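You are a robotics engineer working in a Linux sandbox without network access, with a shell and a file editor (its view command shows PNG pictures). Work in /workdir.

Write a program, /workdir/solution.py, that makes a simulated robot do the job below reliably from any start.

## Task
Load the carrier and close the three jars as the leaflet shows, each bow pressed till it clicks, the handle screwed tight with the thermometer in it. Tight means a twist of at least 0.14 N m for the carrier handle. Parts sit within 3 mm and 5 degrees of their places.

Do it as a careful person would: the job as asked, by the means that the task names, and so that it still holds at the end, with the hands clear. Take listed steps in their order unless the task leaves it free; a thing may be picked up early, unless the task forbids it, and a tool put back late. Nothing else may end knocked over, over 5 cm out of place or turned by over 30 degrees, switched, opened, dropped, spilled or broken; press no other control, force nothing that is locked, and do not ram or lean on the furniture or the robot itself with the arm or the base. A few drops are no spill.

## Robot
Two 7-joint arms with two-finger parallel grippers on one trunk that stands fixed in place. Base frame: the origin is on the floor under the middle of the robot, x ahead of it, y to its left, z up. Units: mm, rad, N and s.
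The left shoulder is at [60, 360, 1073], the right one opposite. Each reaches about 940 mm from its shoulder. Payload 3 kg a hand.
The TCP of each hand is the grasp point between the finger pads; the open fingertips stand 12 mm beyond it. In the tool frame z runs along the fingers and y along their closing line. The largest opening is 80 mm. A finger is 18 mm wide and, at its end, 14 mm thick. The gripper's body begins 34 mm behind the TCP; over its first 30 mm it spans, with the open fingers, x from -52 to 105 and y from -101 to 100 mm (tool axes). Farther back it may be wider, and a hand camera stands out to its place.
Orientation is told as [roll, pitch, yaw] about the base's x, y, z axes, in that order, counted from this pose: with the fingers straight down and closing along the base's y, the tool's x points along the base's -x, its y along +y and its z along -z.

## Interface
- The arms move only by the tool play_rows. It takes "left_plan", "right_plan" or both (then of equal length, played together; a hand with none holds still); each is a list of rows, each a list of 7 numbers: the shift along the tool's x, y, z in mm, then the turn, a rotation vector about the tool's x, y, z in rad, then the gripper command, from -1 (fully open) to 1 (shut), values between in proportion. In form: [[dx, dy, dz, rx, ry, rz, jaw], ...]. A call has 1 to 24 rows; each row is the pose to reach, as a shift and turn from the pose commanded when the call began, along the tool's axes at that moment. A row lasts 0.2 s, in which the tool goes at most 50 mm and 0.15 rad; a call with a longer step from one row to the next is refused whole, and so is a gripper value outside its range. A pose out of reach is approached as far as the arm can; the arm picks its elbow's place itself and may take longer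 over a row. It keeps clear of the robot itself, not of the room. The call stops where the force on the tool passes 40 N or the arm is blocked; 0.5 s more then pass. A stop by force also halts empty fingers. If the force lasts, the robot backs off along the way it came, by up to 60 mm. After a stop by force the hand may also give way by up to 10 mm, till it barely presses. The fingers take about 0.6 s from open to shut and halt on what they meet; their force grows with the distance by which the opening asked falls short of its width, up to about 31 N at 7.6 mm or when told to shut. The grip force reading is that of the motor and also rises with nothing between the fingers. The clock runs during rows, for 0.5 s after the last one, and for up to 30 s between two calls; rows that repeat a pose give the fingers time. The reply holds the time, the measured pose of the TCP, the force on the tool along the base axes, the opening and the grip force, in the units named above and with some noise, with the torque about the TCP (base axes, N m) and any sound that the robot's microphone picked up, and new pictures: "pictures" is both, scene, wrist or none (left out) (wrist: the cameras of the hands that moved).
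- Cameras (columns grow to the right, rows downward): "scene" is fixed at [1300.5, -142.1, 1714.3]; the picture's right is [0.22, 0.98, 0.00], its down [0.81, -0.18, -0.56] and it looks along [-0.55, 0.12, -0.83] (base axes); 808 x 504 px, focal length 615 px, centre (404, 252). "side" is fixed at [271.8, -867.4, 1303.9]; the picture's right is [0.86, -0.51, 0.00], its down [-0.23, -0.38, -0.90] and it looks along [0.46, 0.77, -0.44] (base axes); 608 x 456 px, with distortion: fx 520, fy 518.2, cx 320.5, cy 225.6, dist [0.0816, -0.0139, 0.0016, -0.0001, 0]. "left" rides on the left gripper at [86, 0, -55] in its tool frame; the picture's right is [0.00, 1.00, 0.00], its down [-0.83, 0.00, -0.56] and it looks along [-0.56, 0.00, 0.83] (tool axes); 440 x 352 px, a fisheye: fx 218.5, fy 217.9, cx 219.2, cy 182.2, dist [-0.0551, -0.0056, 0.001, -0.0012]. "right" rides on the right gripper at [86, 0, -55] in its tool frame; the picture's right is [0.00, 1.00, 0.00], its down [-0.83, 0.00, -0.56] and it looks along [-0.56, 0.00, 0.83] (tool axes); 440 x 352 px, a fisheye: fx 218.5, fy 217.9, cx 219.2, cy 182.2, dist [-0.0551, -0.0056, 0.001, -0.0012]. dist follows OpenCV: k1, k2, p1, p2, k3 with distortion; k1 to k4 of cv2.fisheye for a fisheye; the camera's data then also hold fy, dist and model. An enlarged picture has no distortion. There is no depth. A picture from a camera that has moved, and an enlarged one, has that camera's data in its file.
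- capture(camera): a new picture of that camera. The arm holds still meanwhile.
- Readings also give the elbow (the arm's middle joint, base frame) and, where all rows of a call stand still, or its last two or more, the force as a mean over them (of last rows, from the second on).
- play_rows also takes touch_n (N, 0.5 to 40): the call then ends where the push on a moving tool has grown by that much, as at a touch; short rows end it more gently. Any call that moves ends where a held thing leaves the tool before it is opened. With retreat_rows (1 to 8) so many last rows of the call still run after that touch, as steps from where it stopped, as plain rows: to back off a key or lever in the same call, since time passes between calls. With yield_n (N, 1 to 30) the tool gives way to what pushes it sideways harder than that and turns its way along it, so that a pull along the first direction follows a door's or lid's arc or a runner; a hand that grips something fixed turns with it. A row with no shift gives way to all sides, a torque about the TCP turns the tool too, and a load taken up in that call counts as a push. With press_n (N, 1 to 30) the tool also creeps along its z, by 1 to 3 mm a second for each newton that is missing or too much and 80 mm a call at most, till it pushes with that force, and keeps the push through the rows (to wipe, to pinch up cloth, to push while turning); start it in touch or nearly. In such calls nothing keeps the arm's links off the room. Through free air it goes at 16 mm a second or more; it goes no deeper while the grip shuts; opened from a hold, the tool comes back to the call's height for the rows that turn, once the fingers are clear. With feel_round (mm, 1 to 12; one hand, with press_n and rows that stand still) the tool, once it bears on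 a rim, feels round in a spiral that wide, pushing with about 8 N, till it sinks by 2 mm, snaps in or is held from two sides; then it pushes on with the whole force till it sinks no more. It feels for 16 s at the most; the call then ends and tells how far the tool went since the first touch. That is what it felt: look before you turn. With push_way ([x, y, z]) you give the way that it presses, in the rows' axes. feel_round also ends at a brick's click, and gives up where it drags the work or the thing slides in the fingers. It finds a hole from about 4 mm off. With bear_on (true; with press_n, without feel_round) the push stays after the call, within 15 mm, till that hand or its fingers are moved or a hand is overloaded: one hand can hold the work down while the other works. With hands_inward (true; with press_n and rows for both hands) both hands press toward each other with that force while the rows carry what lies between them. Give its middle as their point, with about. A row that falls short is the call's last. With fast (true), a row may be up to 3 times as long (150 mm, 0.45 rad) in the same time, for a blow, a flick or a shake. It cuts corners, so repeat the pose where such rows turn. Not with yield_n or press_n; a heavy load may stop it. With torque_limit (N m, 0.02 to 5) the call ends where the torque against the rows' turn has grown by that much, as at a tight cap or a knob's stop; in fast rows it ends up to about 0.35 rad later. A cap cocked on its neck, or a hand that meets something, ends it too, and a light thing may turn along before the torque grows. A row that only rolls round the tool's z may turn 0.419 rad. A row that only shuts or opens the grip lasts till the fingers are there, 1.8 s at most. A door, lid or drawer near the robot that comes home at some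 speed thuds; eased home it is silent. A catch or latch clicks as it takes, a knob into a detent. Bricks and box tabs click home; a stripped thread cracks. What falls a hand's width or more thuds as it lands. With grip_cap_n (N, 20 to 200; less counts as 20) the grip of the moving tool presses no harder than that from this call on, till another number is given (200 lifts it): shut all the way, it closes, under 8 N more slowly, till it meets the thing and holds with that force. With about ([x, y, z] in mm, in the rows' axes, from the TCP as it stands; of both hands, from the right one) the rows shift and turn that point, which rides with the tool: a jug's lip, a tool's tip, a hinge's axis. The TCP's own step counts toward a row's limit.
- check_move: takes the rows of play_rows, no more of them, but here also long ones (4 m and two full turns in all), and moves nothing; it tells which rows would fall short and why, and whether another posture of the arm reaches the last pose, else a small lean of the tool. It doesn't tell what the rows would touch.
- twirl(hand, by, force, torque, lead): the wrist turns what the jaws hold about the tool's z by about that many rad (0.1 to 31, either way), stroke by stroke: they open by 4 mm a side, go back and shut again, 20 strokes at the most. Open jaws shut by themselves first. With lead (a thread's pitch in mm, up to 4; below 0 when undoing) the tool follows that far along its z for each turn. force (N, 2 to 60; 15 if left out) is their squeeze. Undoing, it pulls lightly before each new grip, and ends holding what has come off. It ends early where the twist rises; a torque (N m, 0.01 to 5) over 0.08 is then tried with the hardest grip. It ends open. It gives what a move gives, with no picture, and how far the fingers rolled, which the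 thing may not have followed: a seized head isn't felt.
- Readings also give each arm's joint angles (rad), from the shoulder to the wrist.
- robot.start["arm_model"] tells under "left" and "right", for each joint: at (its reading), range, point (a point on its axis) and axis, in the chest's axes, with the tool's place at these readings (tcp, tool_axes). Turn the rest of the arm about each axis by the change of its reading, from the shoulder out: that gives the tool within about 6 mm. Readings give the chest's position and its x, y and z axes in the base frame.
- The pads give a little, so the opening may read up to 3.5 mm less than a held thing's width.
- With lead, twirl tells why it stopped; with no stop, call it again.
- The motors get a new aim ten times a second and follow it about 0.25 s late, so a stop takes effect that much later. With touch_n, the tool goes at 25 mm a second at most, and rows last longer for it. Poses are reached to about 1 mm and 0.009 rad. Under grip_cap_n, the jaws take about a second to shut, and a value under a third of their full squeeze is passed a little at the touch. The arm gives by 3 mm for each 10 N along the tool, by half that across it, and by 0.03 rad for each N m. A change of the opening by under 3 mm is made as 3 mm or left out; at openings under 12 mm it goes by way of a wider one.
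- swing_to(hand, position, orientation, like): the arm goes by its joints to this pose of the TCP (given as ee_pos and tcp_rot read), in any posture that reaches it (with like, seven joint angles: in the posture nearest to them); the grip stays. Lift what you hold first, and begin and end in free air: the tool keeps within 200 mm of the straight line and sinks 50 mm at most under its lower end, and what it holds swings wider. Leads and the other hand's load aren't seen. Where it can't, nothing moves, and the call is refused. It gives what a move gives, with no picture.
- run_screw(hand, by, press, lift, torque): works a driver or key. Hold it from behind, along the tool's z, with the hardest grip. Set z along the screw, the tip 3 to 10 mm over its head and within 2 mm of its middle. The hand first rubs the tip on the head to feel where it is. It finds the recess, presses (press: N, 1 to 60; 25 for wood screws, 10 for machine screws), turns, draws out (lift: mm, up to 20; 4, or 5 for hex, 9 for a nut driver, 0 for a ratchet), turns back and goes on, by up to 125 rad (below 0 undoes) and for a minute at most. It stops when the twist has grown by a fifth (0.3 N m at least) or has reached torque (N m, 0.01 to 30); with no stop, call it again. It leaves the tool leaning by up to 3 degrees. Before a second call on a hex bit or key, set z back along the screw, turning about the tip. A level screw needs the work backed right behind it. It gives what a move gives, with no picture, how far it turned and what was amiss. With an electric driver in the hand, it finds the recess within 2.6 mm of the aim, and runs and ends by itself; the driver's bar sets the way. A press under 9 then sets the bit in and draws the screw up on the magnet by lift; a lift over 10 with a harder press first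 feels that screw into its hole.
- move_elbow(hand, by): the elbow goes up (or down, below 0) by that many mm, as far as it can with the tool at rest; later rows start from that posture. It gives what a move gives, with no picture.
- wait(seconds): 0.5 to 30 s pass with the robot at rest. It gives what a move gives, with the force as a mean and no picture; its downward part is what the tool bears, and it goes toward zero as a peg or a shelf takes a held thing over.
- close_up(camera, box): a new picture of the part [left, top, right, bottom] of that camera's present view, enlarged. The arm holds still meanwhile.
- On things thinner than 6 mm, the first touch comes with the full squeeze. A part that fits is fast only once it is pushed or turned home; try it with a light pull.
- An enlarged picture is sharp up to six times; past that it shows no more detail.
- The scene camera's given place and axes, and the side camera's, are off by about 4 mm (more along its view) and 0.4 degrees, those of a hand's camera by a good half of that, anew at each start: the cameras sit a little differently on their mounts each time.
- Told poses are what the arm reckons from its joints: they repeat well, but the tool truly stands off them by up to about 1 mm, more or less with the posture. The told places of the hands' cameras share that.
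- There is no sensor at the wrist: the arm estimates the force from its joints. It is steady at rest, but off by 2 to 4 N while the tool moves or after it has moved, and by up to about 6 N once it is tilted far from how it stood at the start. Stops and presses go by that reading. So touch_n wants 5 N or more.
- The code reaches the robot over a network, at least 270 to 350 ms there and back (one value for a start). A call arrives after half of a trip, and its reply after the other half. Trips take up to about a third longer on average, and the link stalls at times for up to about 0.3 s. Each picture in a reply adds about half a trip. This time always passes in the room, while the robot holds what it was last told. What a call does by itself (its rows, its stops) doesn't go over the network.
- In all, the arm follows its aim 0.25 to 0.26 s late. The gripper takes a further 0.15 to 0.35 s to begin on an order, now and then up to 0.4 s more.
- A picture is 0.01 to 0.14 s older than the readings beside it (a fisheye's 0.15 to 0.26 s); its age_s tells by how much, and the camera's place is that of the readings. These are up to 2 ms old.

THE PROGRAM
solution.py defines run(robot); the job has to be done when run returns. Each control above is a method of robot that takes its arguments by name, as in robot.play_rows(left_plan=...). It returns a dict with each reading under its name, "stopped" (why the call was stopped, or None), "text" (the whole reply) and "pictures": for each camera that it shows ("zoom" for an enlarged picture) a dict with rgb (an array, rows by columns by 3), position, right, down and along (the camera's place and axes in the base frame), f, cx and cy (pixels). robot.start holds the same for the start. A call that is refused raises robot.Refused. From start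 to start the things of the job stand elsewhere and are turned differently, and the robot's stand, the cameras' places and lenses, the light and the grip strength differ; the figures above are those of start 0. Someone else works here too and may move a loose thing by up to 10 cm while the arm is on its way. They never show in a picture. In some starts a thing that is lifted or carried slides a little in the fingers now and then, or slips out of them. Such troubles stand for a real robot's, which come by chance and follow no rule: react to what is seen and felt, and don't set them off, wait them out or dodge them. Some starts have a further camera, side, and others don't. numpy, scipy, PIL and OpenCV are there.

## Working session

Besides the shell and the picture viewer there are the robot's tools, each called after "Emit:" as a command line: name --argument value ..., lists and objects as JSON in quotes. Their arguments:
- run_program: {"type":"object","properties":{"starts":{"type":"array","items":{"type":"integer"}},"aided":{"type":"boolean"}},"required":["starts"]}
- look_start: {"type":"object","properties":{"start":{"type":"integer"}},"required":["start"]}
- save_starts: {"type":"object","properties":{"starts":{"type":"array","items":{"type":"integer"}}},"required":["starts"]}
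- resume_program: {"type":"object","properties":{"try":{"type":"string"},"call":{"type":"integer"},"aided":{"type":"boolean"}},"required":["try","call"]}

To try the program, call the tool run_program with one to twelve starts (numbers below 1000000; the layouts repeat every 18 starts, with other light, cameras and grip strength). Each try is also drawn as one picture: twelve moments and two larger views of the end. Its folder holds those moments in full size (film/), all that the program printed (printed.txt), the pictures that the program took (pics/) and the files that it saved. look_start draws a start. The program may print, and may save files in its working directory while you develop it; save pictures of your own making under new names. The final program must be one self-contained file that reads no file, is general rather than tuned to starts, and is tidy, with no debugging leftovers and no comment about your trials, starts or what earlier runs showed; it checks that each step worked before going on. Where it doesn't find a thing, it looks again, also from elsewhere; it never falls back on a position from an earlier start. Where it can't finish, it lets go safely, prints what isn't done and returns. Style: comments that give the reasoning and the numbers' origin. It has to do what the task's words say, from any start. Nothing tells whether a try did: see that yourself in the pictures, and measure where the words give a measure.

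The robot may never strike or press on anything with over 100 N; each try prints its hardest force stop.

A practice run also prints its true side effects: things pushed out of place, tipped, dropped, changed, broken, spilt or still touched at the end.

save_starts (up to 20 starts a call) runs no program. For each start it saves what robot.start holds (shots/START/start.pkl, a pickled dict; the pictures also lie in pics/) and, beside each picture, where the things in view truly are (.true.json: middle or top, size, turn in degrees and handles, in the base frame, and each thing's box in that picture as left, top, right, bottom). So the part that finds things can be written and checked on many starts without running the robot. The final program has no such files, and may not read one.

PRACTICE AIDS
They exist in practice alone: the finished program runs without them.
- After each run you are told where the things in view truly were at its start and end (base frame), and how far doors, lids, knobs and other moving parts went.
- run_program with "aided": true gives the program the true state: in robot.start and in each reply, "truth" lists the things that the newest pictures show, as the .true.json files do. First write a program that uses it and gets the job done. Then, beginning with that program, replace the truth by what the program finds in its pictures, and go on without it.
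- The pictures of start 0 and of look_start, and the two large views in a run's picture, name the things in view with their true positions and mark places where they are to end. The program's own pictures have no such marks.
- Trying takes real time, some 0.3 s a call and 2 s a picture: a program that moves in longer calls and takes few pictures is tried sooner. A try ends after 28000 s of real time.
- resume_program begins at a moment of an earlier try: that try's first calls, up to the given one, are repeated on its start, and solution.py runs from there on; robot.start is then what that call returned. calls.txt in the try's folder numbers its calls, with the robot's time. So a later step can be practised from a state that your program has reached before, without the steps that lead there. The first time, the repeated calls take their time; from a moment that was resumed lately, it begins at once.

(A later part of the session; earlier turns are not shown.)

```bash
cd /workdir; cat src/p7_job.py
```

```text
# ---------------------------------------------------------------- looking and planning

MATCH = 0.45        # the least share of an outline that has to show in a close picture
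GOOD_MATCH = 0.75   # with this share no other pose needs to be tried
LANE = PLATE + 25   # loose things keep so far from the carrier's middle, which leaves room to take them later
HOVER = 100         # a hand this far back from its grasp has the part in the middle of its picture


def hover(tool):
    return tool @ Pose((0, 0, -HOVER))


class Cell:
    """Both arms and what they know: finding things, and choosing how to take them and where to put them."""

    def __init__(self, robot):
        self.link, self.world = Link(robot), World()
        self.arms = [Arm(self.link, self.world, name) for name in ("left", "right")]
        self.lane = None        # the stretch along which the carrier is to slide
        self.failed = []        # tool poses at which a pick went wrong

    def other(self, arm):
        return self.arms[arm is self.arms[0]]

    def use(self, arm):
        """The hands don't keep clear of each other, so one waits at its own side while the other works."""
        self.other(arm).park()
        return arm

    def overview(self, x, y, z):
        """A picture straight down from there, 64 degrees wide. The camera goes ahead of the hand,
        and the hand leans out by 24 degrees, so that the fingers stay at the picture's edge."""
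        arm = self.use(self.arms[int(y < 0)])
        eye = np.array([np.clip(x, 600, 850), np.clip(y, -520, 520), z])
        outward = arm.side * max(0, arm.side * heading(eye - arm.shoulder))     # spares the last joint
        R = turn(outward * UP) @ turn(-24 * DEG * EY) @ turn(np.pi * UP) @ DOWN
        goal = Pose(eye - R @ CAMERA.p, R)
        arm.glide(arm.aim.raised(max(0, goal.p[2] - arm.aim.p[2])), goal)
        return arm, arm.snap([119, 42, 319, 242])

    def survey(self, shift=0):
        """Eight overlapping pictures that take in all that the arms can reach, each with its arm."""
        return [self.overview(x - shift, side * (y + shift), 1150 - shift)
                for side in (1, -1) for x, y in ((650, 150), (850, 150), (850, 450), (650, 450))]

    def explore(self):
        """Find the carrier, use it to set the cameras right, and then find the rest in the same pictures."""
        for arm in self.arms:
            arm.lens = Pose()
        shots = self.survey()
        views = [view for _, view in shots]
        self.world.find_furniture(views)
        self.world.find_parts(views, [CARRIER])
        for arm in self.arms[::-1]:
            self.calibrate(arm)
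        for arm, view in shots:
            view.camera = view.camera @ arm.lens
        self.world.find_furniture(views)
        self.world.find_parts(views, LYING, fallen=False)
        if self.world.lacks(BOARD):
            self.find(BOARD)

    def find(self, shape, near=None):
        """Look for a part that isn't known: from three places over where it was, then all over the table."""
        for shift in ((0, 0), (-70, 70), (70, -70)) if near is not None else ():
            self.world.find_parts([self.overview(*(near[:2] + shift), 1080)[1]], [shape])
            if not self.world.lacks(shape):
                return
        for shift in (0, 50):
            self.world.find_parts([view for _, view in self.survey(shift)], [shape])
            if not self.world.lacks(shape):
                return

    def lose(self, thing):
        """Forget where the thing was, and look for it. What stands in the carrier has moved with it."""
        known = self.world.things
        self.world.things = [other for other in known if thing not in (other, other.base)]
        try:
            self.find(thing.shape, thing.middle)
        finally:
            if thing.shape is CARRIER:
                for found in self.world.all(CARRIER):
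                    thing.put(CARRIER.spun_like(found.pose, thing.pose.R), None)
                self.world.things = known

    def find_strays(self):
        while self.world.astray:
            self.lose(self.world.astray.pop())

    def lookout(self, arm, point, yaw):
        """A pose with the point on the camera's axis, 210 mm off, as near this yaw as the arm can."""
        outward = turn(heading(point - arm.shoulder) * UP)
        for lean, off in sorted(grid([0, 15, 30, 45], range(-90, 91, 15)).tolist(), key=lambda o: o[0] + abs(o[1])):
            R = outward @ turn(-lean * DEG * EY) @ turn((yaw + off) * DEG * UP) @ DOWN
            pose = Pose(point - R @ CAMERA((0, 0, 210)), R)
            lift = max(0, arm.travel_height([pose], arm.span()) - pose.p[2])
            if lift < 40 and arm.reaches(pose.raised(lift)):
                return pose.raised(lift)
        raise Trouble(f"the {arm.name} camera can't get near enough")

    def visit(self, thing):
        """Bring the nearer camera close to the thing; gives its arm."""
        arm = self.use(self.arms[int(thing.middle[1] < 0)])
        arm.travel(self.lookout(arm, thing.middle, 0))
        return arm

    def calibrate(self, arm):
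        """The camera sits up to about 6 mm off its told place. Seen from three sides, the carrier has
        to come out at one place, level and on the table; least squares give the camera's shift and turn."""
        for _ in range(3):
            rows, sights = [], 0
            carrier = self.the(CARRIER)
            for yaw in (0, -90, -180):
                self.use(arm).travel(self.lookout(arm, carrier.middle, yaw * arm.side))
                view, fit_from = self.gaze(arm, carrier)
                fit = fit_from(carrier.pose, (5, 5, 4, 1, 1, 3))
                if fit.match < MATCH:
                    break
                R, lever = view.camera.R, np.cross(np.eye(3), view.camera.local(fit.pose.p))
                lean = shortest_turn(UP, fit.pose.R[:, 2])
                # Unknowns: shift, turn, the carrier's place. A fit is good to 0.4 mm and 0.2 degrees.
                rows += [np.column_stack([-R, R @ lever, np.eye(3), fit.pose.p]) / 0.4,
                         np.column_stack([0 * R, -R, 0 * R, lean])[:2] / (0.2 * DEG)]
                sights += 1
            if sights < 3:
                self.lose(carrier)
                continue
            priors = np.column_stack([np.eye(9), TABLE * np.eye(9)[8]]) * np.array([1 / 3] * 3 + [4 / DEG] * 3 + [0, 0, 2])[:, None]
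            system = np.vstack(rows + [priors])
            x = np.linalg.lstsq(system[:, :9], system[:, 9], rcond=None)[0]
            if np.abs(system[:, :9] @ x - system[:, 9]).max() < 4:
                arm.lens = arm.lens @ Pose(x[:3], turn(x[3:6]))
                carrier.put(Pose(x[6:], turn(heading(fit.pose.R[:, 0]) * UP)), None)
                return
        raise Trouble(f"the {arm.name} camera's pictures of the carrier don't agree")

    def loose(self, shape):
        """The parts of this kind that lie about; it looks for them if none is known."""
        if all(thing.base for thing in self.world.all(shape)):
            self.find(shape)
        things = [thing for thing in self.world.all(shape) if not thing.base]
        if not things:
            raise Trouble(f"no {shape.name} is to be seen")
        return things

    def the(self, shape):
        return self.loose(shape)[0]

    def gaze(self, arm, thing):
        """Take a close picture. Gives it, and a function that fits the thing in it near a pose."""
        shape, middle = thing.shape, thing.middle
        view = arm.look(middle + (thing.skin - middle) * (1 + 8 / shape.radius))
        screens = self.world.screens(but=thing) + arm.screens(True) + self.other(arm).screens(False)
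        pivot = thing.base.grasp.spot if thing.base in self.arms else shape.middle
        spin_shows = [1] * 5 + [shape.symmetry != ROUND]
        return view, lambda pose, loose: track(view, shape, pose, np.multiply(loose, spin_shows), pivot, screens)

    def sight(self, arm, thing, loose, looser):
        """Correct the thing's pose by a close picture; tells whether it showed there.
        A looser fit has more ways to match by chance, so it has to do clearly better."""
        fit_from = self.gaze(arm, thing)[1]
        fit = fit_from(thing.pose, loose)
        if fit.match < GOOD_MATCH:
            other = fit_from(thing.pose, looser)
            fit = other if other.match > max(fit.match, MATCH) + 0.12 else fit
        if fit.match >= MATCH:
            thing.put(fit.pose, thing.base)
        return fit.match >= MATCH

    def sight_lying(self, arm, thing):
        """The same for a thing that lies about, most likely flat. If it doesn't show, it is searched for."""
        view, fit_from = self.gaze(arm, thing)

        def resting(pose):
            return [fit_from(rest, at_rest(thing.shape, rest)) for rest in self.world.rests(thing, pose)]

        fits = resting(thing.pose)
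        if all(fit.match < GOOD_MATCH for fit in fits):
            anyhow = fit_from(thing.pose, ANYHOW)
            sunk = max(0, TABLE - anyhow.pose(thing.shape.skin)[:, 2].min())
            fits += resting(anyhow.pose) + [Fit(anyhow.pose.raised(sunk), anyhow.match - 0.12)]
            # From above, a bow on its feet looks like one on its hump; from here it doesn't.
            for rival in self.world.sightings([view], thing.shape, LYING[thing.shape], thing)[:2]:
                fits += resting(rival.pose)
        fit = max(fits, key=lambda fit: fit.match)
        if fit.match >= MATCH:
            thing.put(fit.pose, None)
        else:
            self.world.refute(thing)
            self.find_strays()
        return fit.match >= MATCH

    def sight_held(self, arm, thing):
        """See how the thing lies in the hand that holds it. If the picture doesn't tell, the grasp does."""
        across = np.abs(thing.offset.R)
        loose = np.concatenate([IN_HAND[:3] @ across, IN_HAND[3:] @ across])
        loose[:3] += thing.base is not arm      # the two arms' readings differ by about a millimetre
        self.sight(arm, thing, loose, 2.5 * loose)

    def sight_carrier(self, arm):
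        carrier = self.the(CARRIER)
        if not self.sight(arm, carrier, (3, 3, 0.7, 0, 0, 2), (8, 8, 0.7, 0, 0, 12)):
            self.world.astray.append(carrier)
            raise Trouble("the carrier isn't where it was")
        return carrier

    def choose(self, thing, allowed=lambda arm, tool: True):
        """The best way to pick the thing up, as (cost, arm, grasp, tool pose), or None."""
        options = []
        for spin, grasp in itertools.product(thing.shape.spins, GRASPS[thing.shape]):
            tool = thing.pose @ spin @ grasp.pose
            if 2 * DEG < abs(tool.R[2, 1]) < 12 * DEG:      # on a part that lies a little aslant, the pads stay level
                closing = tool.R[:, 1]
                tool = tool.turned(shortest_turn(closing, closing * (1, 1, 0)), (thing.pose @ spin)(grasp.spot))
            if lean_of(tool) < 55 * DEG:
                cost = 200 * grasp.role + grasp.cost + lean_of(tool) / DEG
                cost += 150 * sum(apart(tool.p, bad.p) < 15 and angle_between(tool.R, bad.R) < 0.3 for bad in self.failed)
                for arm in self.arms:
                    if all(map(arm.reaches, (tool, tool.raised(HOVER), hover(tool)))):
                        effort = 0.05 * arm.stretch(tool) + max(0, arm.stretch(tool) - 700) + 2 * abs(arm.twist(tool))
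                        effort += 4 * angle_between(tool.R, arm.aim.R) + 0.02 * apart(tool.p, arm.aim.p)
                        # 6 mm of room round the hand are better than the 2 that will do.
                        options += [(cost + effort + extra, margin, arm, grasp, tool) for margin, extra in ((6, 0), (2, 40))]
        for cost, margin, arm, grasp, tool in sorted(options, key=lambda option: option[0]):
            lift = max(0, grasp.gap - arm.room(tool, grasp.opening, margin, [thing]))
            if lift <= grasp.play and allowed(arm, tool):
                return cost, arm, grasp, tool.raised(lift)
        return None

    def free_places(self, but):
        """Places well on the table, and how far each lies from the nearest thing or the carrier's lane."""
        places = grid(np.arange(560.0, 900, 20), np.arange(-680.0, 681, 20), [TABLE])
        places = places[self.world.inland(places) > 70]
        skins = np.vstack([thing.skin[:, :2] for thing in self.world.things if thing is not but])
        free = cKDTree(skins).query(places[:, :2])[0]
        if self.lane:
            free = np.minimum(free, from_stretch(places, *self.lane) - LANE)
        return places, free

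    def laying(self, arm):
        """The hand's pose with the load on the table, in the nearest way of lying that isn't upside down.
        Where the hand can't lean that far, the load topples the rest of the way."""
        thing, held, options = arm.load, arm.pose, []
        rests = [lying.rests[-1] for lying in LYING[thing.shape] if lying.rests[-1][2, 2] > -0.5]
        for spin, rest in itertools.product(thing.shape.spins, rests):
            tilt = shortest_turn((thing.pose @ spin).R @ rest[2], UP)
            for share in np.linspace(1, 0, 16):
                tool = held.turned(share * tilt, thing.middle)
                tool = tool.raised(TABLE - (tool @ thing.offset)(thing.shape.skin)[:, 2].min())
                if share == 0 or lean_of(tool) < 55 * DEG and arm.hull(tool, arm.span(), 0)[0][:, 2].min() > TABLE - 2:
                    options.append(((1.5 - share) * np.linalg.norm(tilt), tool))
                    break
        return min(options, key=lambda option: option[0])[1]

    def resting_pose(self, arm):
        """The tool pose that puts the load down on a free spot, from where it is easy to take."""
        thing, held = arm.load, self.laying(arm)
        places, free = self.free_places(thing)
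        stretch = np.hypot(*(places - arm.shoulder)[:, :2].T)
        merit = np.minimum(free, 130) - 0.05 * np.hypot(*(places - thing.middle)[:, :2].T) - np.maximum(stretch - 740, 0)
        places = [places[i] for i in np.argsort(-merit) if free[i] > thing.shape.radius]
        offset, middle, found = thing.offset, (held @ thing.offset)(thing.shape.middle), []
        for place, angle in itertools.product(places, (0, 45, -45, 90, -90, 135, -135, 180)):
            tool = held.turned(angle * DEG * UP, middle).moved((place - middle) * (1, 1, 0))
            if arm.reaches(tool) and arm.reaches(tool.raised(HOVER)):
                lift = max(0, 0.3 - arm.room(tool, arm.grasp.opening, 6, [thing]))
                if lift < 10:
                    found.append(tool.raised(lift))
                    thing.put(tool @ offset, None)
                    choice = self.choose(thing)
                    easy = not self.world.rests(thing, thing.pose) or choice and choice[2].role != MOVE
                    thing.base, thing.offset = arm, offset
                    if easy or len(found) == 60:
                        return found[-1 if easy else 0]
        if not found:
            raise Trouble(f"there is no room to put the {thing.shape.name} down")
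        return found[0]

    def meeting(self, giver):
        """The giver's pose for a handover: over free table, with the hands leaning 45 degrees away from each
        other, so that they stand at a right angle, and with both cameras hanging down on the outside."""
        taker, thing = self.other(giver), giver.load
        R = turn(-giver.side * 45 * DEG * EX) @ giver.home.R
        places, free = self.free_places(thing)
        # A part that falls may bounce 100 mm, which should take it neither off the table nor among the jars.
        safety = np.minimum(self.world.inland(places), 150) + np.minimum(np.hypot(*(places - self.the(CARRIER).middle)[:, :2].T), 250)
        for place in places[np.argsort(0.2 * np.abs(places[:, 1]) + 0.1 * places[:, 0] - np.minimum(free, 100) - safety)]:
            give = Pose(place, R)
            grasp, take = self.taking(taker, give @ thing.offset, thing.shape)
            if giver.reaches(give.raised(150)) and taker.reaches(take.raised(150)):
                lift = max(giver.travel_height([give], giver.span()) - give.p[2],
                           taker.travel_height([take], grasp.opening) - take.p[2])
                if giver.reaches(give.raised(lift)) and taker.reaches(take.raised(lift)):
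                    return give.raised(lift)
        raise Trouble("the hands can't meet")

    def taking(self, taker, pose, shape):
        """The grasp and tool pose for taking a part that is held out at this pose."""
        R = turn(-taker.side * 45 * DEG * EX) @ taker.home.R
        options = [(grasp, pose @ spin @ grasp.pose) for spin in shape.spins for grasp in GRASPS[shape] if grasp.role == PLACE]
        return min(options, key=lambda option: angle_between(option[1].R, R))

    def placing(self, arm, seat_pose):
        """The seat's pose, spun so that the arm can best put its load there."""
        options = []
        for spin in arm.load.shape.spins:
            tool = seat_pose @ spin @ arm.load.offset.inv()
            if arm.reaches(tool) and arm.reaches(tool.raised(HOVER)):
                cost = arm.stretch(tool) / 30 + abs(arm.twist(tool))
                options.append((cost + 0.5 * angle_between(tool.R, arm.aim.R), spin, tool))
        for _, spin, tool in sorted(options, key=lambda option: option[0]):
            if arm.room(tool, arm.grasp.opening, 2, [arm.load]) > -12 * (arm.load.shape is RING):   # see drop_ring
                return spin
        raise Trouble(f"the {arm.name} hand can't get to the {arm.load.shape.name}'s place")
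```

```bash
cd /workdir; cat src/p8_steps.py
```

```text
# ---------------------------------------------------------------- the job


class Job(Cell):
    def __init__(self, robot):
        super().__init__(robot)
        self.seats = seats()

    def run(self):
        for arm in self.arms:
            arm.park()
        self.persist(lambda: self.explore() or True)
        for seat in self.seats:
            self.persist(lambda: self.mount(seat))

    def persist(self, step):
        """Repeat the step till it tells that it is through, and start anew from a safe state after each trouble."""
        troubles, shaken = 0, False
        for _ in range(40):
            try:
                if shaken:
                    self.recover()
                    shaken = False
                if step():
                    return
            except Trouble as trouble:
                troubles, shaken = troubles + 1, True
                print(f"again: {trouble}")
                if troubles == 8:
                    break
        raise Trouble("a step fails again and again")

    def recover(self):
        """Get both hands up from the table, and look for what has gone astray."""
        for arm in self.arms:
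            arm.travel(arm.aim)
        self.find_strays()

    def holder(self):
        return next((arm for arm in self.arms if arm.load), None)

    # -- taking and putting down

    def pick(self, things, allowed=lambda arm, tool: True):
        """Grip the one of these things that is easiest to take. Gives the arm, or None if it only got nearer."""
        choices = [(choice, thing) for thing in things if (choice := self.choose(thing, allowed))]
        if not choices:
            thing = things[0]
            if self.sight_lying(self.visit(thing), thing) and not self.choose(thing, allowed):
                self.make_room(thing, allowed)
            return None
        (_, arm, grasp, tool), thing = min(choices, key=lambda c: c[0][0])
        self.use(arm).travel(hover(tool))
        arm.open(grasp.opening)
        choice = self.sight_lying(arm, thing) and self.choose(thing, allowed)
        if not choice or choice[1] is not arm:
            return None
        _, _, grasp, tool = choice
        arm.open(grasp.opening)
        arm.travel(tool)
        try:
            # Quickly while only the fingers are among the things, and slowly for the last 12 mm.
            touched = arm.feel(tool.raised(12), 8, 10) or arm.feel(tool, 8, 3)
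            if touched and arm.pose.p[2] > tool.p[2] + 2.5:
                raise Trouble(f"the {arm.name} hand met something over the {thing.shape.name}")
            self.centre_on(arm, thing)
            arm.grip(thing, grasp)
        except Trouble:
            self.failed.append(tool)
            raise
        return arm

    def centre_on(self, arm, thing):
        """A last look before the grip, as someone may have moved the thing while the hand came down.
        From so near less of its outline matches, but at an empty place under 0.3 does."""
        fit = self.gaze(arm, thing)[1](thing.pose, np.minimum(at_rest(thing.shape, thing.pose), 2))
        shift = (fit.pose(thing.pose.local(arm.aim.p)) - arm.aim.p) * (1, 1, 0)
        if fit.match < 0.35 or np.linalg.norm(shift) > 4:
            self.world.refute(thing)
            raise Trouble(f"the {thing.shape.name} isn't between the fingers")
        if fit.match >= MATCH:
            thing.put(fit.pose, None)
            if np.linalg.norm(shift) > 1.5:
                arm.feel(arm.aim.moved(shift), 8, 2)

    def make_room(self, thing, allowed):
        """Take away a loose thing that is in the hand's way."""
        known = self.world.things
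        near = sorted((other for other in known if other.shape in GRASPS and other.shape is not CARRIER
                       and other is not thing and not other.base), key=lambda other: apart(other.middle, thing.middle))[:4]
        for others in (list(some) for count in (1, 2, 4) for some in itertools.combinations(near, count)):
            self.world.things = [other for other in known if other not in others]
            helps = self.choose(thing, allowed)
            self.world.things = known
            if helps and any(map(self.choose, others)):
                arm = self.pick(others)
                return arm and self.put_aside(arm)
        raise Trouble(f"there is no way to take the {thing.shape.name}")

    def put_aside(self, arm):
        arm.travel(arm.aim)
        thing, tool = arm.load, self.resting_pose(arm)
        arm.travel(tool)
        if not arm.feel(tool.raised(12), 8, 10):
            arm.feel(tool, 6, 2)
        arm.release()
        arm.travel(arm.aim)
        if not self.world.rests(thing, thing.pose):
            self.lose(thing)

    def hand_over(self, giver):
        taker, thing = self.other(giver), giver.load
        giver.travel(self.meeting(giver))
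        grasp, tool = self.taking(taker, thing.pose, thing.shape)
        taker.open(grasp.opening)
        taker.travel(tool @ Pose((0, 0, -60)))
        try:
            self.sight_held(taker, thing)
            grasp, tool = self.taking(taker, thing.pose, thing.shape)
            taker.settle(tool @ Pose((0, 0, -25)))
            if taker.feel(tool, 8, 4):
                raise Trouble(f"the {taker.name} hand met something at the handover")
            taker.grip(thing, grasp)
            giver.release(opening=min(80, giver.grasp.opening + 10))
        finally:
            spare = giver if taker.load else taker
            spare.withdraw()
            spare.park()

    # -- the carrier

    def handy(self, carrier_pose, spare):
        """Whether both arms reach all cups with upright hands (795 mm from a shoulder), with so much to spare."""
        return all(apart(cup, arm.shoulder) < 795 - spare for cup in carrier_pose(CUPS) for arm in self.arms)

    def fetch_carrier(self, carrier):
        """Take the next step towards sliding the carrier to where both arms can work on it."""
        start = carrier.pose.p
        options = []
        goals = grid(np.arange(600.0, 760, 10), np.arange(-120.0, 121, 10), [start[2]])
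        others = [thing for thing in self.world.things if thing is not carrier and not thing.base]
        for goal in goals[self.world.inland(goals) > PLATE + 25]:
            if self.handy(Pose(goal, carrier.pose.R), 15):
                gaps = [(from_stretch(thing.skin, start, goal).min(), thing) for thing in others]
                blockers = [thing for gap, thing in gaps if gap < LANE and thing.shape in GRASPS]
                squeeze = max([PLATE + 15 - gap for gap, thing in gaps if thing.shape not in GRASPS] + [0])
                options.append((apart(start, goal) + 100 * len(blockers) + 100 * squeeze, goal, blockers))
        if not options:
            raise Trouble("there is no place for the carrier that both arms reach")
        _, goal, blockers = min(options, key=lambda option: option[0])
        self.lane = (start, goal)

        def can_slide(arm, tool):
            way = arm.way(tool, tool.moved(goal - start), 15)
            moving = [thing for thing in self.world.things if carrier in (thing, thing.base)]
            return arm.reaches(way[-1]) and all(arm.room(pose, 20, 8, moving) > 1 for pose in way)

        if blockers:
            self.pick(blockers)
        elif arm := self.pick([carrier], can_slide):
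            try:
                arm.feel(arm.aim.moved((goal - carrier.pose.p) * (1, 1, 0)), 15, 5)
            finally:
                arm.release()
                carrier.put(Pose((*carrier.pose.p[:2], TABLE), turn(heading(carrier.pose.R[:, 0]) * UP)), None)
            arm.travel(self.lookout(arm, carrier.middle, 0))
            self.sight_carrier(arm)

    # -- the leaflet's steps

    def mount(self, seat):
        """Take the next step towards filling this seat; tells whether it is filled."""
        if seat.thing:
            return True
        arm, carrier = self.holder(), self.the(CARRIER)
        # The carrier is slid by an empty cup, so that has to be done before the last jar goes in.
        if seat.shape is JAR and not self.handy(carrier.pose, 5):
            return self.put_aside(arm) if arm else self.fetch_carrier(carrier)
        self.lane = None
        if not arm:
            for idle in self.arms:
                idle.straighten()
            self.take_next(seat.shape)
        elif arm.load.shape is HANDLE and np.linalg.norm(arm.load.pose.p - carrier.pose(seat.pose.p)) < 9:
            self.screw(arm, seat)
        elif arm.grasp.role == MOVE or arm.load.shape is not seat.shape or arm.tries == 2:
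            self.put_aside(arm)
        elif arm.grasp.role == GIVE:
            self.hand_over(arm)
        else:
            self.put_on(arm, seat)
        return False

    def take_next(self, shape):
        """Pick up a part of this kind. One that lies on the carrier comes first, unless it sits right after all."""
        things = self.loose(shape)
        for thing in things:
            if apart(thing.middle, self.the(CARRIER).middle) < PLATE:
                arm = self.visit(thing)
                if self.sight_lying(arm, thing) and not self.sits(arm, thing) and not self.line_up(arm, thing):
                    self.pick([thing])
                return
        self.pick(things)

    def line_up(self, arm, thing):
        """A ring that has caught on a jar's neck is as wide as the flange under it: a pinch across both,
        from the side to which it hangs, lines it up, and it drops. Tells whether this was such a ring."""
        for seat in self.seats:
            seated = self.the(CARRIER).pose @ seat.pose
            if thing.shape is seat.shape is RING and np.linalg.norm(thing.pose.p - seated.p) < 12:
                hangs = heading(thing.pose((0, 0, 26)) - seated.p)
                tool = min((Pose(seated.p + 4 * UP, turn((hangs + side * np.pi / 2) * UP) @ DOWN) for side in (-1, 1)),
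                           key=lambda tool: abs(arm.twist(tool)))
                arm.open(78)
                arm.travel(tool)
                if not arm.feel(tool, 8, 4):
                    arm.open(0)
                    arm.open(78)
                self.check(arm, thing, seated)
                return True
        return False

    def put_on(self, arm, seat):
        thing, carrier = arm.load, self.the(CARRIER)
        arm.tries, seat.fastened = arm.tries + 1, False
        place = seat.pose @ self.placing(arm, carrier.pose @ seat.pose)

        def goal():
            return carrier.pose @ place @ thing.offset.inv()

        arm.travel(goal().raised(seat.entry + 20))
        self.sight_carrier(arm)
        self.sight_held(arm, thing)
        tool = goal()
        if not arm.reaches(tool):
            raise Trouble("the carrier has moved out of reach")
        arm.glide(tool.raised(max(arm.aim.p[2] - tool.p[2], seat.entry + 20)))
        if arm.feel(tool.raised(seat.entry + 8), 8, 10):
            raise Trouble(f"the {thing.shape.name} met something over its place")
        arm.settle(tool.raised(seat.entry + 4))
        if seat.shape is HANDLE:
            return self.insert(arm, tool.raised(THREAD), seat.entry - THREAD)
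        if seat.shape is RING:
            self.drop_ring(arm, tool)
        elif seat.shape is BOW:
            self.press_bow(arm, tool)
            seat.fastened = True
        else:
            self.insert(arm, tool, seat.entry)
        arm.release(opening=12 if seat.shape is RING else None)
        self.check(arm, thing, carrier.pose @ place)

    def insert(self, arm, tool, entry):
        """Lower the load till it bears on something. If that is the rim of its hole, feel round for the hole."""
        rim = tool.p[2] + min(entry / 2, 7)
        arm.feel(tool.raised(-5), 6, 2)
        if arm.pose.p[2] > rim:
            arm.follow([arm.aim] * 3, press_n=8, feel_round=4)
            arm.glide(arm.aim.raised(0.5))
            arm.feel(arm.aim.raised(tool.p[2] - 5 - arm.aim.p[2]), 6, 2)
        if arm.pose.p[2] > rim:
            raise Trouble(f"the {arm.load.shape.name} doesn't go in")

    def drop_ring(self, arm, tool):
        """The finger inside the ring can't pass the jar's mouth, so the ring is let go just over it."""
        arm.settle(tool.raised(0.8 - arm.room(tool, arm.span(), 2, [arm.load])))

    def press_bow(self, arm, tool):
        """Press in steps till the hooks click under the jar's flange; a catch takes 25 N at the most."""
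        arm.feel(tool, 6, 2)
        for _ in range(16):
            if "snap" in self.link.readings["text"]:
                break
            if arm.reading("wrist_force")[2] > 32:
                raise Trouble("the bow doesn't click")
            arm.follow([arm.aim.raised(-1.5)])
        else:
            raise Trouble("the bow doesn't click")
        arm.follow([arm.aim.raised(arm.pose.p[2] - arm.aim.p[2])])      # the arm has given way: unload it

    def screw(self, arm, seat):
        """Run the handle down its thread (1.25 mm a turn), then tighten it."""
        handle, grasp = arm.load, arm.grasp
        try:
            for _ in range(4):
                reply = self.link.call("twirl", hand=arm.name, by=12, force=25, torque=0.2, lead=1.25)
                arm.aim, arm.opening = arm.pose, round(arm.reading("gripper_width"))
                if reply["stopped"]:
                    break
        finally:
            arm.release()       # or the next rise would lift the carrier
        # The strokes may have dragged the carrier a little, and left the wrist anywhere in its range.
        arm.travel(arm.aim.raised(40))
        seated = self.sight_carrier(arm).pose @ seat.pose
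        handle.put(seated, None)
        tool = min((seated @ spin @ grasp.pose for spin in HANDLE.spins), key=lambda tool: abs(arm.twist(tool)))
        arm.travel(tool)
        if arm.feel(tool, 8, 5):
            raise Trouble("the hand met something over the handle")
        seat.fastened = self.tighten(arm, grasp)
        self.check(arm, handle, seated)

    def tighten(self, arm, grasp):
        """One stroke, with a push that keeps the carrier from turning along. Tells whether the twist stood clear of
        both the 0.14 N m asked for and the reading's noise (0.1): it stopped the stroke, or showed on letting go."""
        try:
            arm.open(0)
            stopped = arm.follow([arm.aim @ Pose(R=turn(0.03 * k * UP)) for k in range(1, 21)], press_n=10, torque_limit=0.4)
            twist, held = arm.reading("torque")[2], abs(arm.reading("gripper_width") - grasp.width) < 3.5
        finally:
            arm.open(grasp.opening)
        return held and (stopped or twist - arm.reading("torque")[2] > 0.3)

    def check(self, arm, thing, seated):
        arm.travel(arm.aim.raised(60))
        thing.put(seated, None)
        if not (self.sight(arm, thing, (1.5, 1.5, 1, 1, 1, 2), ANYHOW) and self.sits(arm, thing)):
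            raise Trouble(f"the {thing.shape.name} doesn't sit right")

    def sits(self, arm, thing):
        """Count the part, just sighted, as mounted if it sits within the 3 mm and 5 degrees asked for,
        less the pictures' own error. A part that has fallen into another empty seat will do there."""
        shape, carrier = thing.shape, self.sight_carrier(arm)
        for seat in self.seats:
            if seat.shape is shape and not seat.thing and (seat.fastened or shape not in (BOW, HANDLE)):
                seated = carrier.pose @ seat.pose
                miss = max(np.linalg.norm(thing.middle - seated(shape.middle)) / 2.5, shape.askew(thing.pose, seated) / (4 * DEG))
                # Pulling at a fastened part would lift what it holds, so that stays even if it is a little off.
                if miss < (3 if seat.fastened else 1):
                    if miss > 1.2:
                        print(f"not right: the {shape.name} is fastened, but sits off its place")
                    seat.thing = thing
                    thing.put(seated, carrier)
                    return True
        return False

    def stand_down(self):
        """Put down what is still held, and take the hands away."""
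        for step in (self.recover, lambda: self.holder() and self.put_aside(self.holder()), *(arm.park for arm in self.arms)):
            try:
                step()
            except Trouble as trouble:
                print(f"while letting go: {trouble}")


def run(robot):
    job = Job(robot)
    try:
        job.run()
    except Trouble as trouble:
        print(f"stopped: {trouble}")
    job.stand_down()
    undone = [seat.shape.name for seat in job.seats if not seat.thing]
    print("not done: " + ", ".join(undone) if undone else "done")
```

```bash
cd /workdir; cat dev/log.py dev/drop.py; cat tools/sum.sh tools/tr.sh tools/lg.sh tools/ed.py tools/fit.py tools/state.py tools/wide.py
```

```text
# ======== development log
import json, pickle, time as _time, traceback
_LOG = open("log.txt", "w"); _N = [0, 0]; _LINK = [None]
def log(*a): print(*a, file=_LOG, flush=True)
def _r(v, n=1): return np.round(np.asarray(v, float), n).tolist()
_call = Link.call
def _logged_call(self, name, **kw):
    _LINK[0] = self
    r = _call(self, name, **kw); _N[0] += 1
    if name != "close_up":
        h = kw.get("hand") or ("left" if "left_plan" in kw else "right"); plan = kw.get(h + "_plan")
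        extra = [l for l in r["text"].split("\n") if not l.startswith(("left_", "right_", "time", "chest", "left joints", "right joints", "stopped", "truth"))]
        log(f"    c{_N[0]} t={r['time']:.0f} {h[0]} {name if not plan else len(plan)} {({k: v for k, v in kw.items() if 'plan' not in k}) or ''} p={_r(r[h + '_ee_pos'])} r={_r(np.array(r[h + '_tcp_rot']) / DEG, 0)} F={_r(r[h + '_wrist_force'])} Tz={r[h + '_torque'][2]} w={r[h + '_gripper_width']} J={_r(np.array(r[h + '_joint angles'])[[1, 2, 6]])}", ("STOP " + r["stopped"][:110]) if r["stopped"] else "", " | ".join(extra)[:200])
    return r
Link.call = _logged_call
_vinit = View.__init__
def _view_init(self, picture, camera):
    _vinit(self, picture, camera); _N[1] += 1; self.n = _N[1]; self.raw = picture["rgb"]
    cv2.imwrite(f"v{self.n:03d}.png", picture["rgb"][:, :, ::-1])
    json.dump(dict(f=picture["f"], cx=picture["cx"], cy=picture["cy"], position=camera.p.tolist(), right=camera.R[:, 0].tolist(), down=camera.R[:, 1].tolist(), along=camera.R[:, 2].tolist()), open(f"v{self.n:03d}.json", "w"))
View.__init__ = _view_init
_track = track
def track(view, shape, guess, loose, pivot, screens):
    t0 = _time.process_time(); fit = _track(view, shape, guess, loose, pivot, screens)
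    log(f"  v{view.n:03d} {shape.name} loose={_r(loose)} m={fit.match:.2f}/{fit.shown:.1f} at={_r(fit.pose(shape.middle))} d={_r(fit.pose(shape.middle) - guess(shape.middle))} rot={_r(turn_of(fit.pose.R @ guess.R.T) / DEG)} {_time.process_time() - t0:.1f}s")
    flat = lambda P: (P.p, P.R)
    pickle.dump(dict(shape=shape.name, guess=flat(guess), loose=loose, pivot=pivot, fit=flat(fit.pose), match=fit.match, stage=_STAGE[:], screens=[(flat(p), type(s).__name__, flat(s.pose), s.half) for p, s in screens]), open(f"v{view.n:03d}.pkl", "ab"))
    return fit
_STAGE = []
def _say(a):
    if isinstance(a, Arm): return a.name
    if isinstance(a, Thing): return f"{a.shape.name}@{_r(a.middle, 0)}"
    if isinstance(a, (Seat,)): return a.shape.name
    if isinstance(a, Shape): return a.name
    if isinstance(a, list): return ",".join(_say(x) for x in a)
    return ""
def _wrap(cls, name, after=None):
    f = getattr(cls, name)
    def g(self, *a, **k):
        log(f"{name} " + " ".join(_say(x) for x in a)); _STAGE.append(name)
        try: r = f(self, *a, **k)
        except Trouble as t:
            if not getattr(t, "told", 0): log(f"TROUBLE in {name} after c{_N[0]}: {t}"); t.told = 1
            raise
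        finally: _STAGE.pop()
        if after: after(self, r, *a)
        return r
    setattr(cls, name, g)
for _n in "explore lose recover make_room put_aside hand_over put_on insert press_bow screw tighten line_up check stand_down sight_held visit".split(): _wrap(Job, _n)
_wrap(Job, "calibrate", lambda s, r, arm: log("  lens", _r(arm.lens.p), _r(turn_of(arm.lens.R) / DEG, 2)))
_wrap(Job, "pick", lambda s, arm, *a: arm and log(f"  GOT {_say(arm.load)} {arm.name} role={arm.grasp.role} spot={_r(arm.grasp.spot)} lean={lean_of(arm.pose) / DEG:.0f} w={arm.reading('gripper_width')} in tool {_r(arm.load.offset(arm.grasp.spot))}"))
_wrap(Job, "fetch_carrier", lambda s, r, *a: log("  lane", s.lane and _r(s.lane, 0)))
_wrap(World, "find_parts", lambda s, r, *a: log("  things", " ".join(_say(t) for t in s.things if not t.base)))
def _dump(J):
    T = J.world.things + [t for t in J.world.astray if t not in J.world.things]; flat = lambda P: (P.p, P.R)
    ref = lambda b: None if b is None else b.name if isinstance(b, Arm) else T.index(b)
    gi = lambda g: g and next((s.name, G.index(g)) for s, G in GRASPS.items() if g in G)
    pickle.dump(dict(things=[(t.shape.name, ref(t.base), flat(t.offset)) for t in T], top=J.world.top, lane=J.lane, astray=[ref(t) for t in J.world.astray],
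        seats=[(ref(s.thing), s.fastened) for s in J.seats], arms=[(flat(a.aim), a.opening, flat(a.lens), ref(a.load), gi(a.grasp), a.tries) for a in J.arms],
        model=J.link.readings["arm_model"]), open(f"s{_N[0]:04d}.pkl", "wb"))
def _restore(J, file):
    d = pickle.load(open(file, "rb")); SH = {s.name: s for s in (*LYING, LEAFLET)}
    T = J.world.things = [Thing(SH[n], Pose(*o)) for n, _, o in d["things"]]
    ref = lambda b: None if b is None else J.arms[b == "right"] if isinstance(b, str) else T[b]
    for t, (_, b, _) in zip(T, d["things"]): t.base = ref(b)
    J.world.top, J.lane, J.world.astray = d["top"], d["lane"], [ref(t) for t in d["astray"]]
    for s, (t, sec) in zip(J.seats, d["seats"]): s.thing, s.fastened = ref(t), sec
    for a, (aim, op, lens, load, g, tries) in zip(J.arms, d["arms"]):
        a.aim, a.opening, a.lens, a.load, a.grasp, a.tries = Pose(*aim), op, Pose(*lens), ref(load), g and GRASPS[SH[g[0]]][g[1]], tries
    return d
for _n in ("mount", "recover"):
    def _g(self, *a, _f=getattr(Job, _n)):
        _dump(self); return _f(self, *a)
    setattr(Job, _n, _g)
RESUME = None; UNTIL = None
_jobrun = Job.run
def _resumed(self):
    if not RESUME:
        for arm in self.arms: arm.park()
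        self.persist(lambda: self.explore() or True)
    else:
        _restore(self, RESUME); _N[0] = int(RESUME[-8:-4])
        if self.world.astray: self.persist(lambda: self.recover() or True)
    for seat in self.seats[:UNTIL]:
        self.persist(lambda: self.mount(seat))
Job.run = _resumed
_run = run
def run(robot):
    if RESUME: robot.start.setdefault("arm_model", pickle.load(open(RESUME, "rb"))["model"])
    try: _run(robot)
    except Exception:
        log(traceback.format_exc()); print(traceback.format_exc()[-600:])
    log("END", _N)

# ======== development only: let go of parts in mid-carry, to practise the recovery
_RNG = np.random.default_rng(int(_time.time() * 1000) % 2 ** 31)
CHANCE = dict(jar=0.35, ring=0.35, lid=0.3, bow=0.4, handle=0.5, thermometer=0.5, carrier=0)
_PLAN = {}
_grip0 = Arm.grip
def _grip(self, thing, grasp):
    _grip0(self, thing, grasp)
    _PLAN.pop(self.name, None)
    if _RNG.random() < CHANCE[thing.shape.name] * (0.4 if thing.middle[2] > 830 else 1):
        _PLAN[self.name] = int(_RNG.choice([1, 2, 2, 3, 3, 4, 5, 7]))
Arm.grip = _grip
_follow0 = Arm.follow
def _follow(self, poses, **stops):
    k = _PLAN.get(self.name)
    if k is not None and self.load and not stops and len(poses) > 2 and not any(a.load is self.load for a in _JOB[0].arms if a is not self):
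        del _PLAN[self.name]
        k = min(k, len(poses) - 2); poses = poses[:k + 4]; o = min(80, self.grasp.width + 6)
        rows = [[*self.aim.local(p.p).tolist(), *turn_of(self.aim.R.T @ p.R).tolist(), 1 if i < k else 1 - o / 40] for i, p in enumerate(poses)]
        log(f"DROP {self.load.shape.name} from {_r(self.load.middle, 0)} row {k}")
        self.link.call("play_rows", **{f"{self.name}_plan": rows}); self.aim = self.pose; self.opening = round(o)
        self.check_hold("left the tool")
    return _follow0(self, poses, **stops)
Arm.follow = _follow
_JOB = [None]; _init0 = Job.__init__
def _init(self, robot): _init0(self, robot); _JOB[0] = self
Job.__init__ = _init
#!/bin/bash
# tools/sum.sh RUNPREFIX : troubles and outcome per start
for d in $(ls -d /workdir/runs/$1_start* | sort -V); do echo "== $(basename $d) $(tail -1 $d/printed.txt | cut -c1-120) | maxJ3 $(grep -o 'J=\[[^]]*\]' $d/log.txt | tr -d 'J=[] ' | awk -F, '{a=$2<0?-$2:$2; if(a>m)m=a} END{print m}')"; grep "^TROUBLE\|^Traceback\|^[A-Za-z]*Error" $d/log.txt | cut -c9-150 | head -${2:-5}; done
#!/bin/bash
# tools/tr.sh RUN N [before] [after] [width]: the log around the Nth trouble
f=/workdir/runs/$1/log.txt; n=$(grep -n "^TROUBLE" $f | sed -n "$2p" | cut -d: -f1)
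sed -n "$((n-${3:-14})),$((n+${4:-3}))p" $f | sed -e 's/\.0\b//g; s/, /,/g; s/stopped in row/row/; s/the force on the tool changed by as much as was asked.*/touch/; s/^ *//' | cut -c1-${5:-170}
#!/bin/bash
# tools/lg.sh RUN [pattern to drop] [width]: the whole log, squeezed
sed -e 's/\.0\b//g; s/, /,/g; s/stopped in row/row/; s/the force on the tool changed by as much as was asked.*/touch/; s/^ *//; s/; the commanded pose is now the measured one//' /workdir/runs/$1/log.txt | grep -v "${2:-^$}" | cut -c1-${3:-150}
def sub(name,*pairs):
    import glob
    p=glob.glob(f'/workdir/src/{name}_*.py')[0] if len(name)==2 else name; s=open(p).read()
    for a,b in zip(pairs[::2],pairs[1::2]):
        assert s.count(a)==1,(s.count(a),a)
        s=s.replace(a,b)
    open(p,'w').write(s)
def between(name,a,b,new):
    import glob
    p=glob.glob(f'/workdir/src/{name}_*.py')[0] if len(name)==2 else name; s=open(p).read()
    assert s.count(a)==1,(s.count(a),a); i=s.index(a); j=s.index(b,i+1) if b else len(s)
    open(p,'w').write(s[:i]+new+s[j:])
exec(open('/workdir/tools/vis.py').read())
import pickle
SH={s.name:s for s in (CARRIER,JAR,RING,LID,BOW,HANDLE,THERMOMETER,BOARD,LEAFLET)}
def recs(n):
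    out=[]
    with open(n+'.pkl','rb') as f:
        while True:
            try: r=pickle.load(f)
            except EOFError: break
            r['guess']=Pose(*r['guess']); r['fit']=Pose(*r['fit']); r['shape']=SH[r['shape']]
            sc=[]
            for p,kind,q,half in r['screens']:
                s=(Box if kind=='Box' else Cylinder).__new__(Box if kind=='Box' else Cylinder); s.pose=Pose(*q); s.half=half; sc.append((Pose(*p),s))
            r['screens']=sc; out.append(r)
    return out
def show(names,cols=3,S=1.0,raw=False,key='fit'):
    ims=[]
    for n in names:
        k=0
        if ':' in n: n,k=n.split(':'); k=int(k)
        n='/workdir/runs/'+n; v=load(n)
        if raw: ims.append(draw(v,[],S))
        if os.path.exists(n+'.pkl'): r=recs(n)[k]; ims.append(draw(v,[(r['shape'],r[key])],S,r['screens']))
        elif not raw: ims.append(draw(v,[],S))
    h=max(i.shape[0] for i in ims); w=max(i.shape[1] for i in ims)
    sheet([np.pad(i,((0,h-i.shape[0]),(0,w-i.shape[1]),(0,0))) for i in ims],cols)
if __name__=='__main__' and len(sys.argv)>1: show(sys.argv[2:],int(sys.argv[1]),float(os.environ.get('S',1)),bool(os.environ.get('RAW')))
exec(open('/workdir/tools/fit.py').read().split("if __name__")[0])
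import time
_l=open('/workdir/dev/log.py').read(); exec(_l[_l.index('def _restore'):_l.index('for _n in ("mount"')])
class Fake: pass
def state(f):
    r=Fake(); r.start=pickle.load(open('/workdir/shots/0/start.pkl','rb')); J=Job(r); _restore(J,'/workdir/runs/'+f+'.pkl'); return J
def tell(c): return '--' if not c else c[1].name[0]+'pgM'[c[2].role]+('%.0f'%(lean_of(c[3])/DEG) if lean_of(c[3])>.03 else '')
exec(open('/workdir/tools/state.py').read())
sys.path.insert(0,'/workdir/tools'); import lay,re
def surveys(pat):
    for d in sorted(glob.glob('/workdir/runs/'+pat)):
        ds=sorted(glob.glob(d+'/s0*.pkl'))
        if not ds or not os.path.exists(d+'/v008.png') or int(ds[0][-8:-4])>60: continue
        J=state(ds[0][14:-4]); s=int(d.split('start')[1])
        yield d,s,J,[load(d+'/v%03d'%i,J.arms[i>4].lens) for i in range(1,9)]
def evaluate(pat,shapes):
    for d,s,J,V in surveys(pat):
        T=[truth_pose(t) for t in lay.things(s%18)]; out=[]
        for sh in shapes:
            tr=[g(sh.middle) for k,g in T if k is sh]; order=list(LYING)
            known=[t.pose(k) for t in J.world.things if t.shape is not BOARD and (t.shape is LEAFLET or order.index(t.shape)<order.index(sh)) for k in t.shape.skins]
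            for ly in LYING[sh][:1]:
                F=[f for v in V for f in search(v,sh,ly,v.cover(known))]
                good=[max([f.match*f.shown for f in F if apart(f.pose(sh.middle),p)<8]+[0]) for p in tr]
                bad=max([f.match*f.shown for f in F if all(apart(f.pose(sh.middle),p)>20 for p in tr) and J.world.inland(f.pose(sh.middle)[None])[0]>0]+[0])
                out.append('%s %.2f/%.2f'%(sh.name[:4],min(good),bad))
        print(d[14:],*out,flush=True)
```

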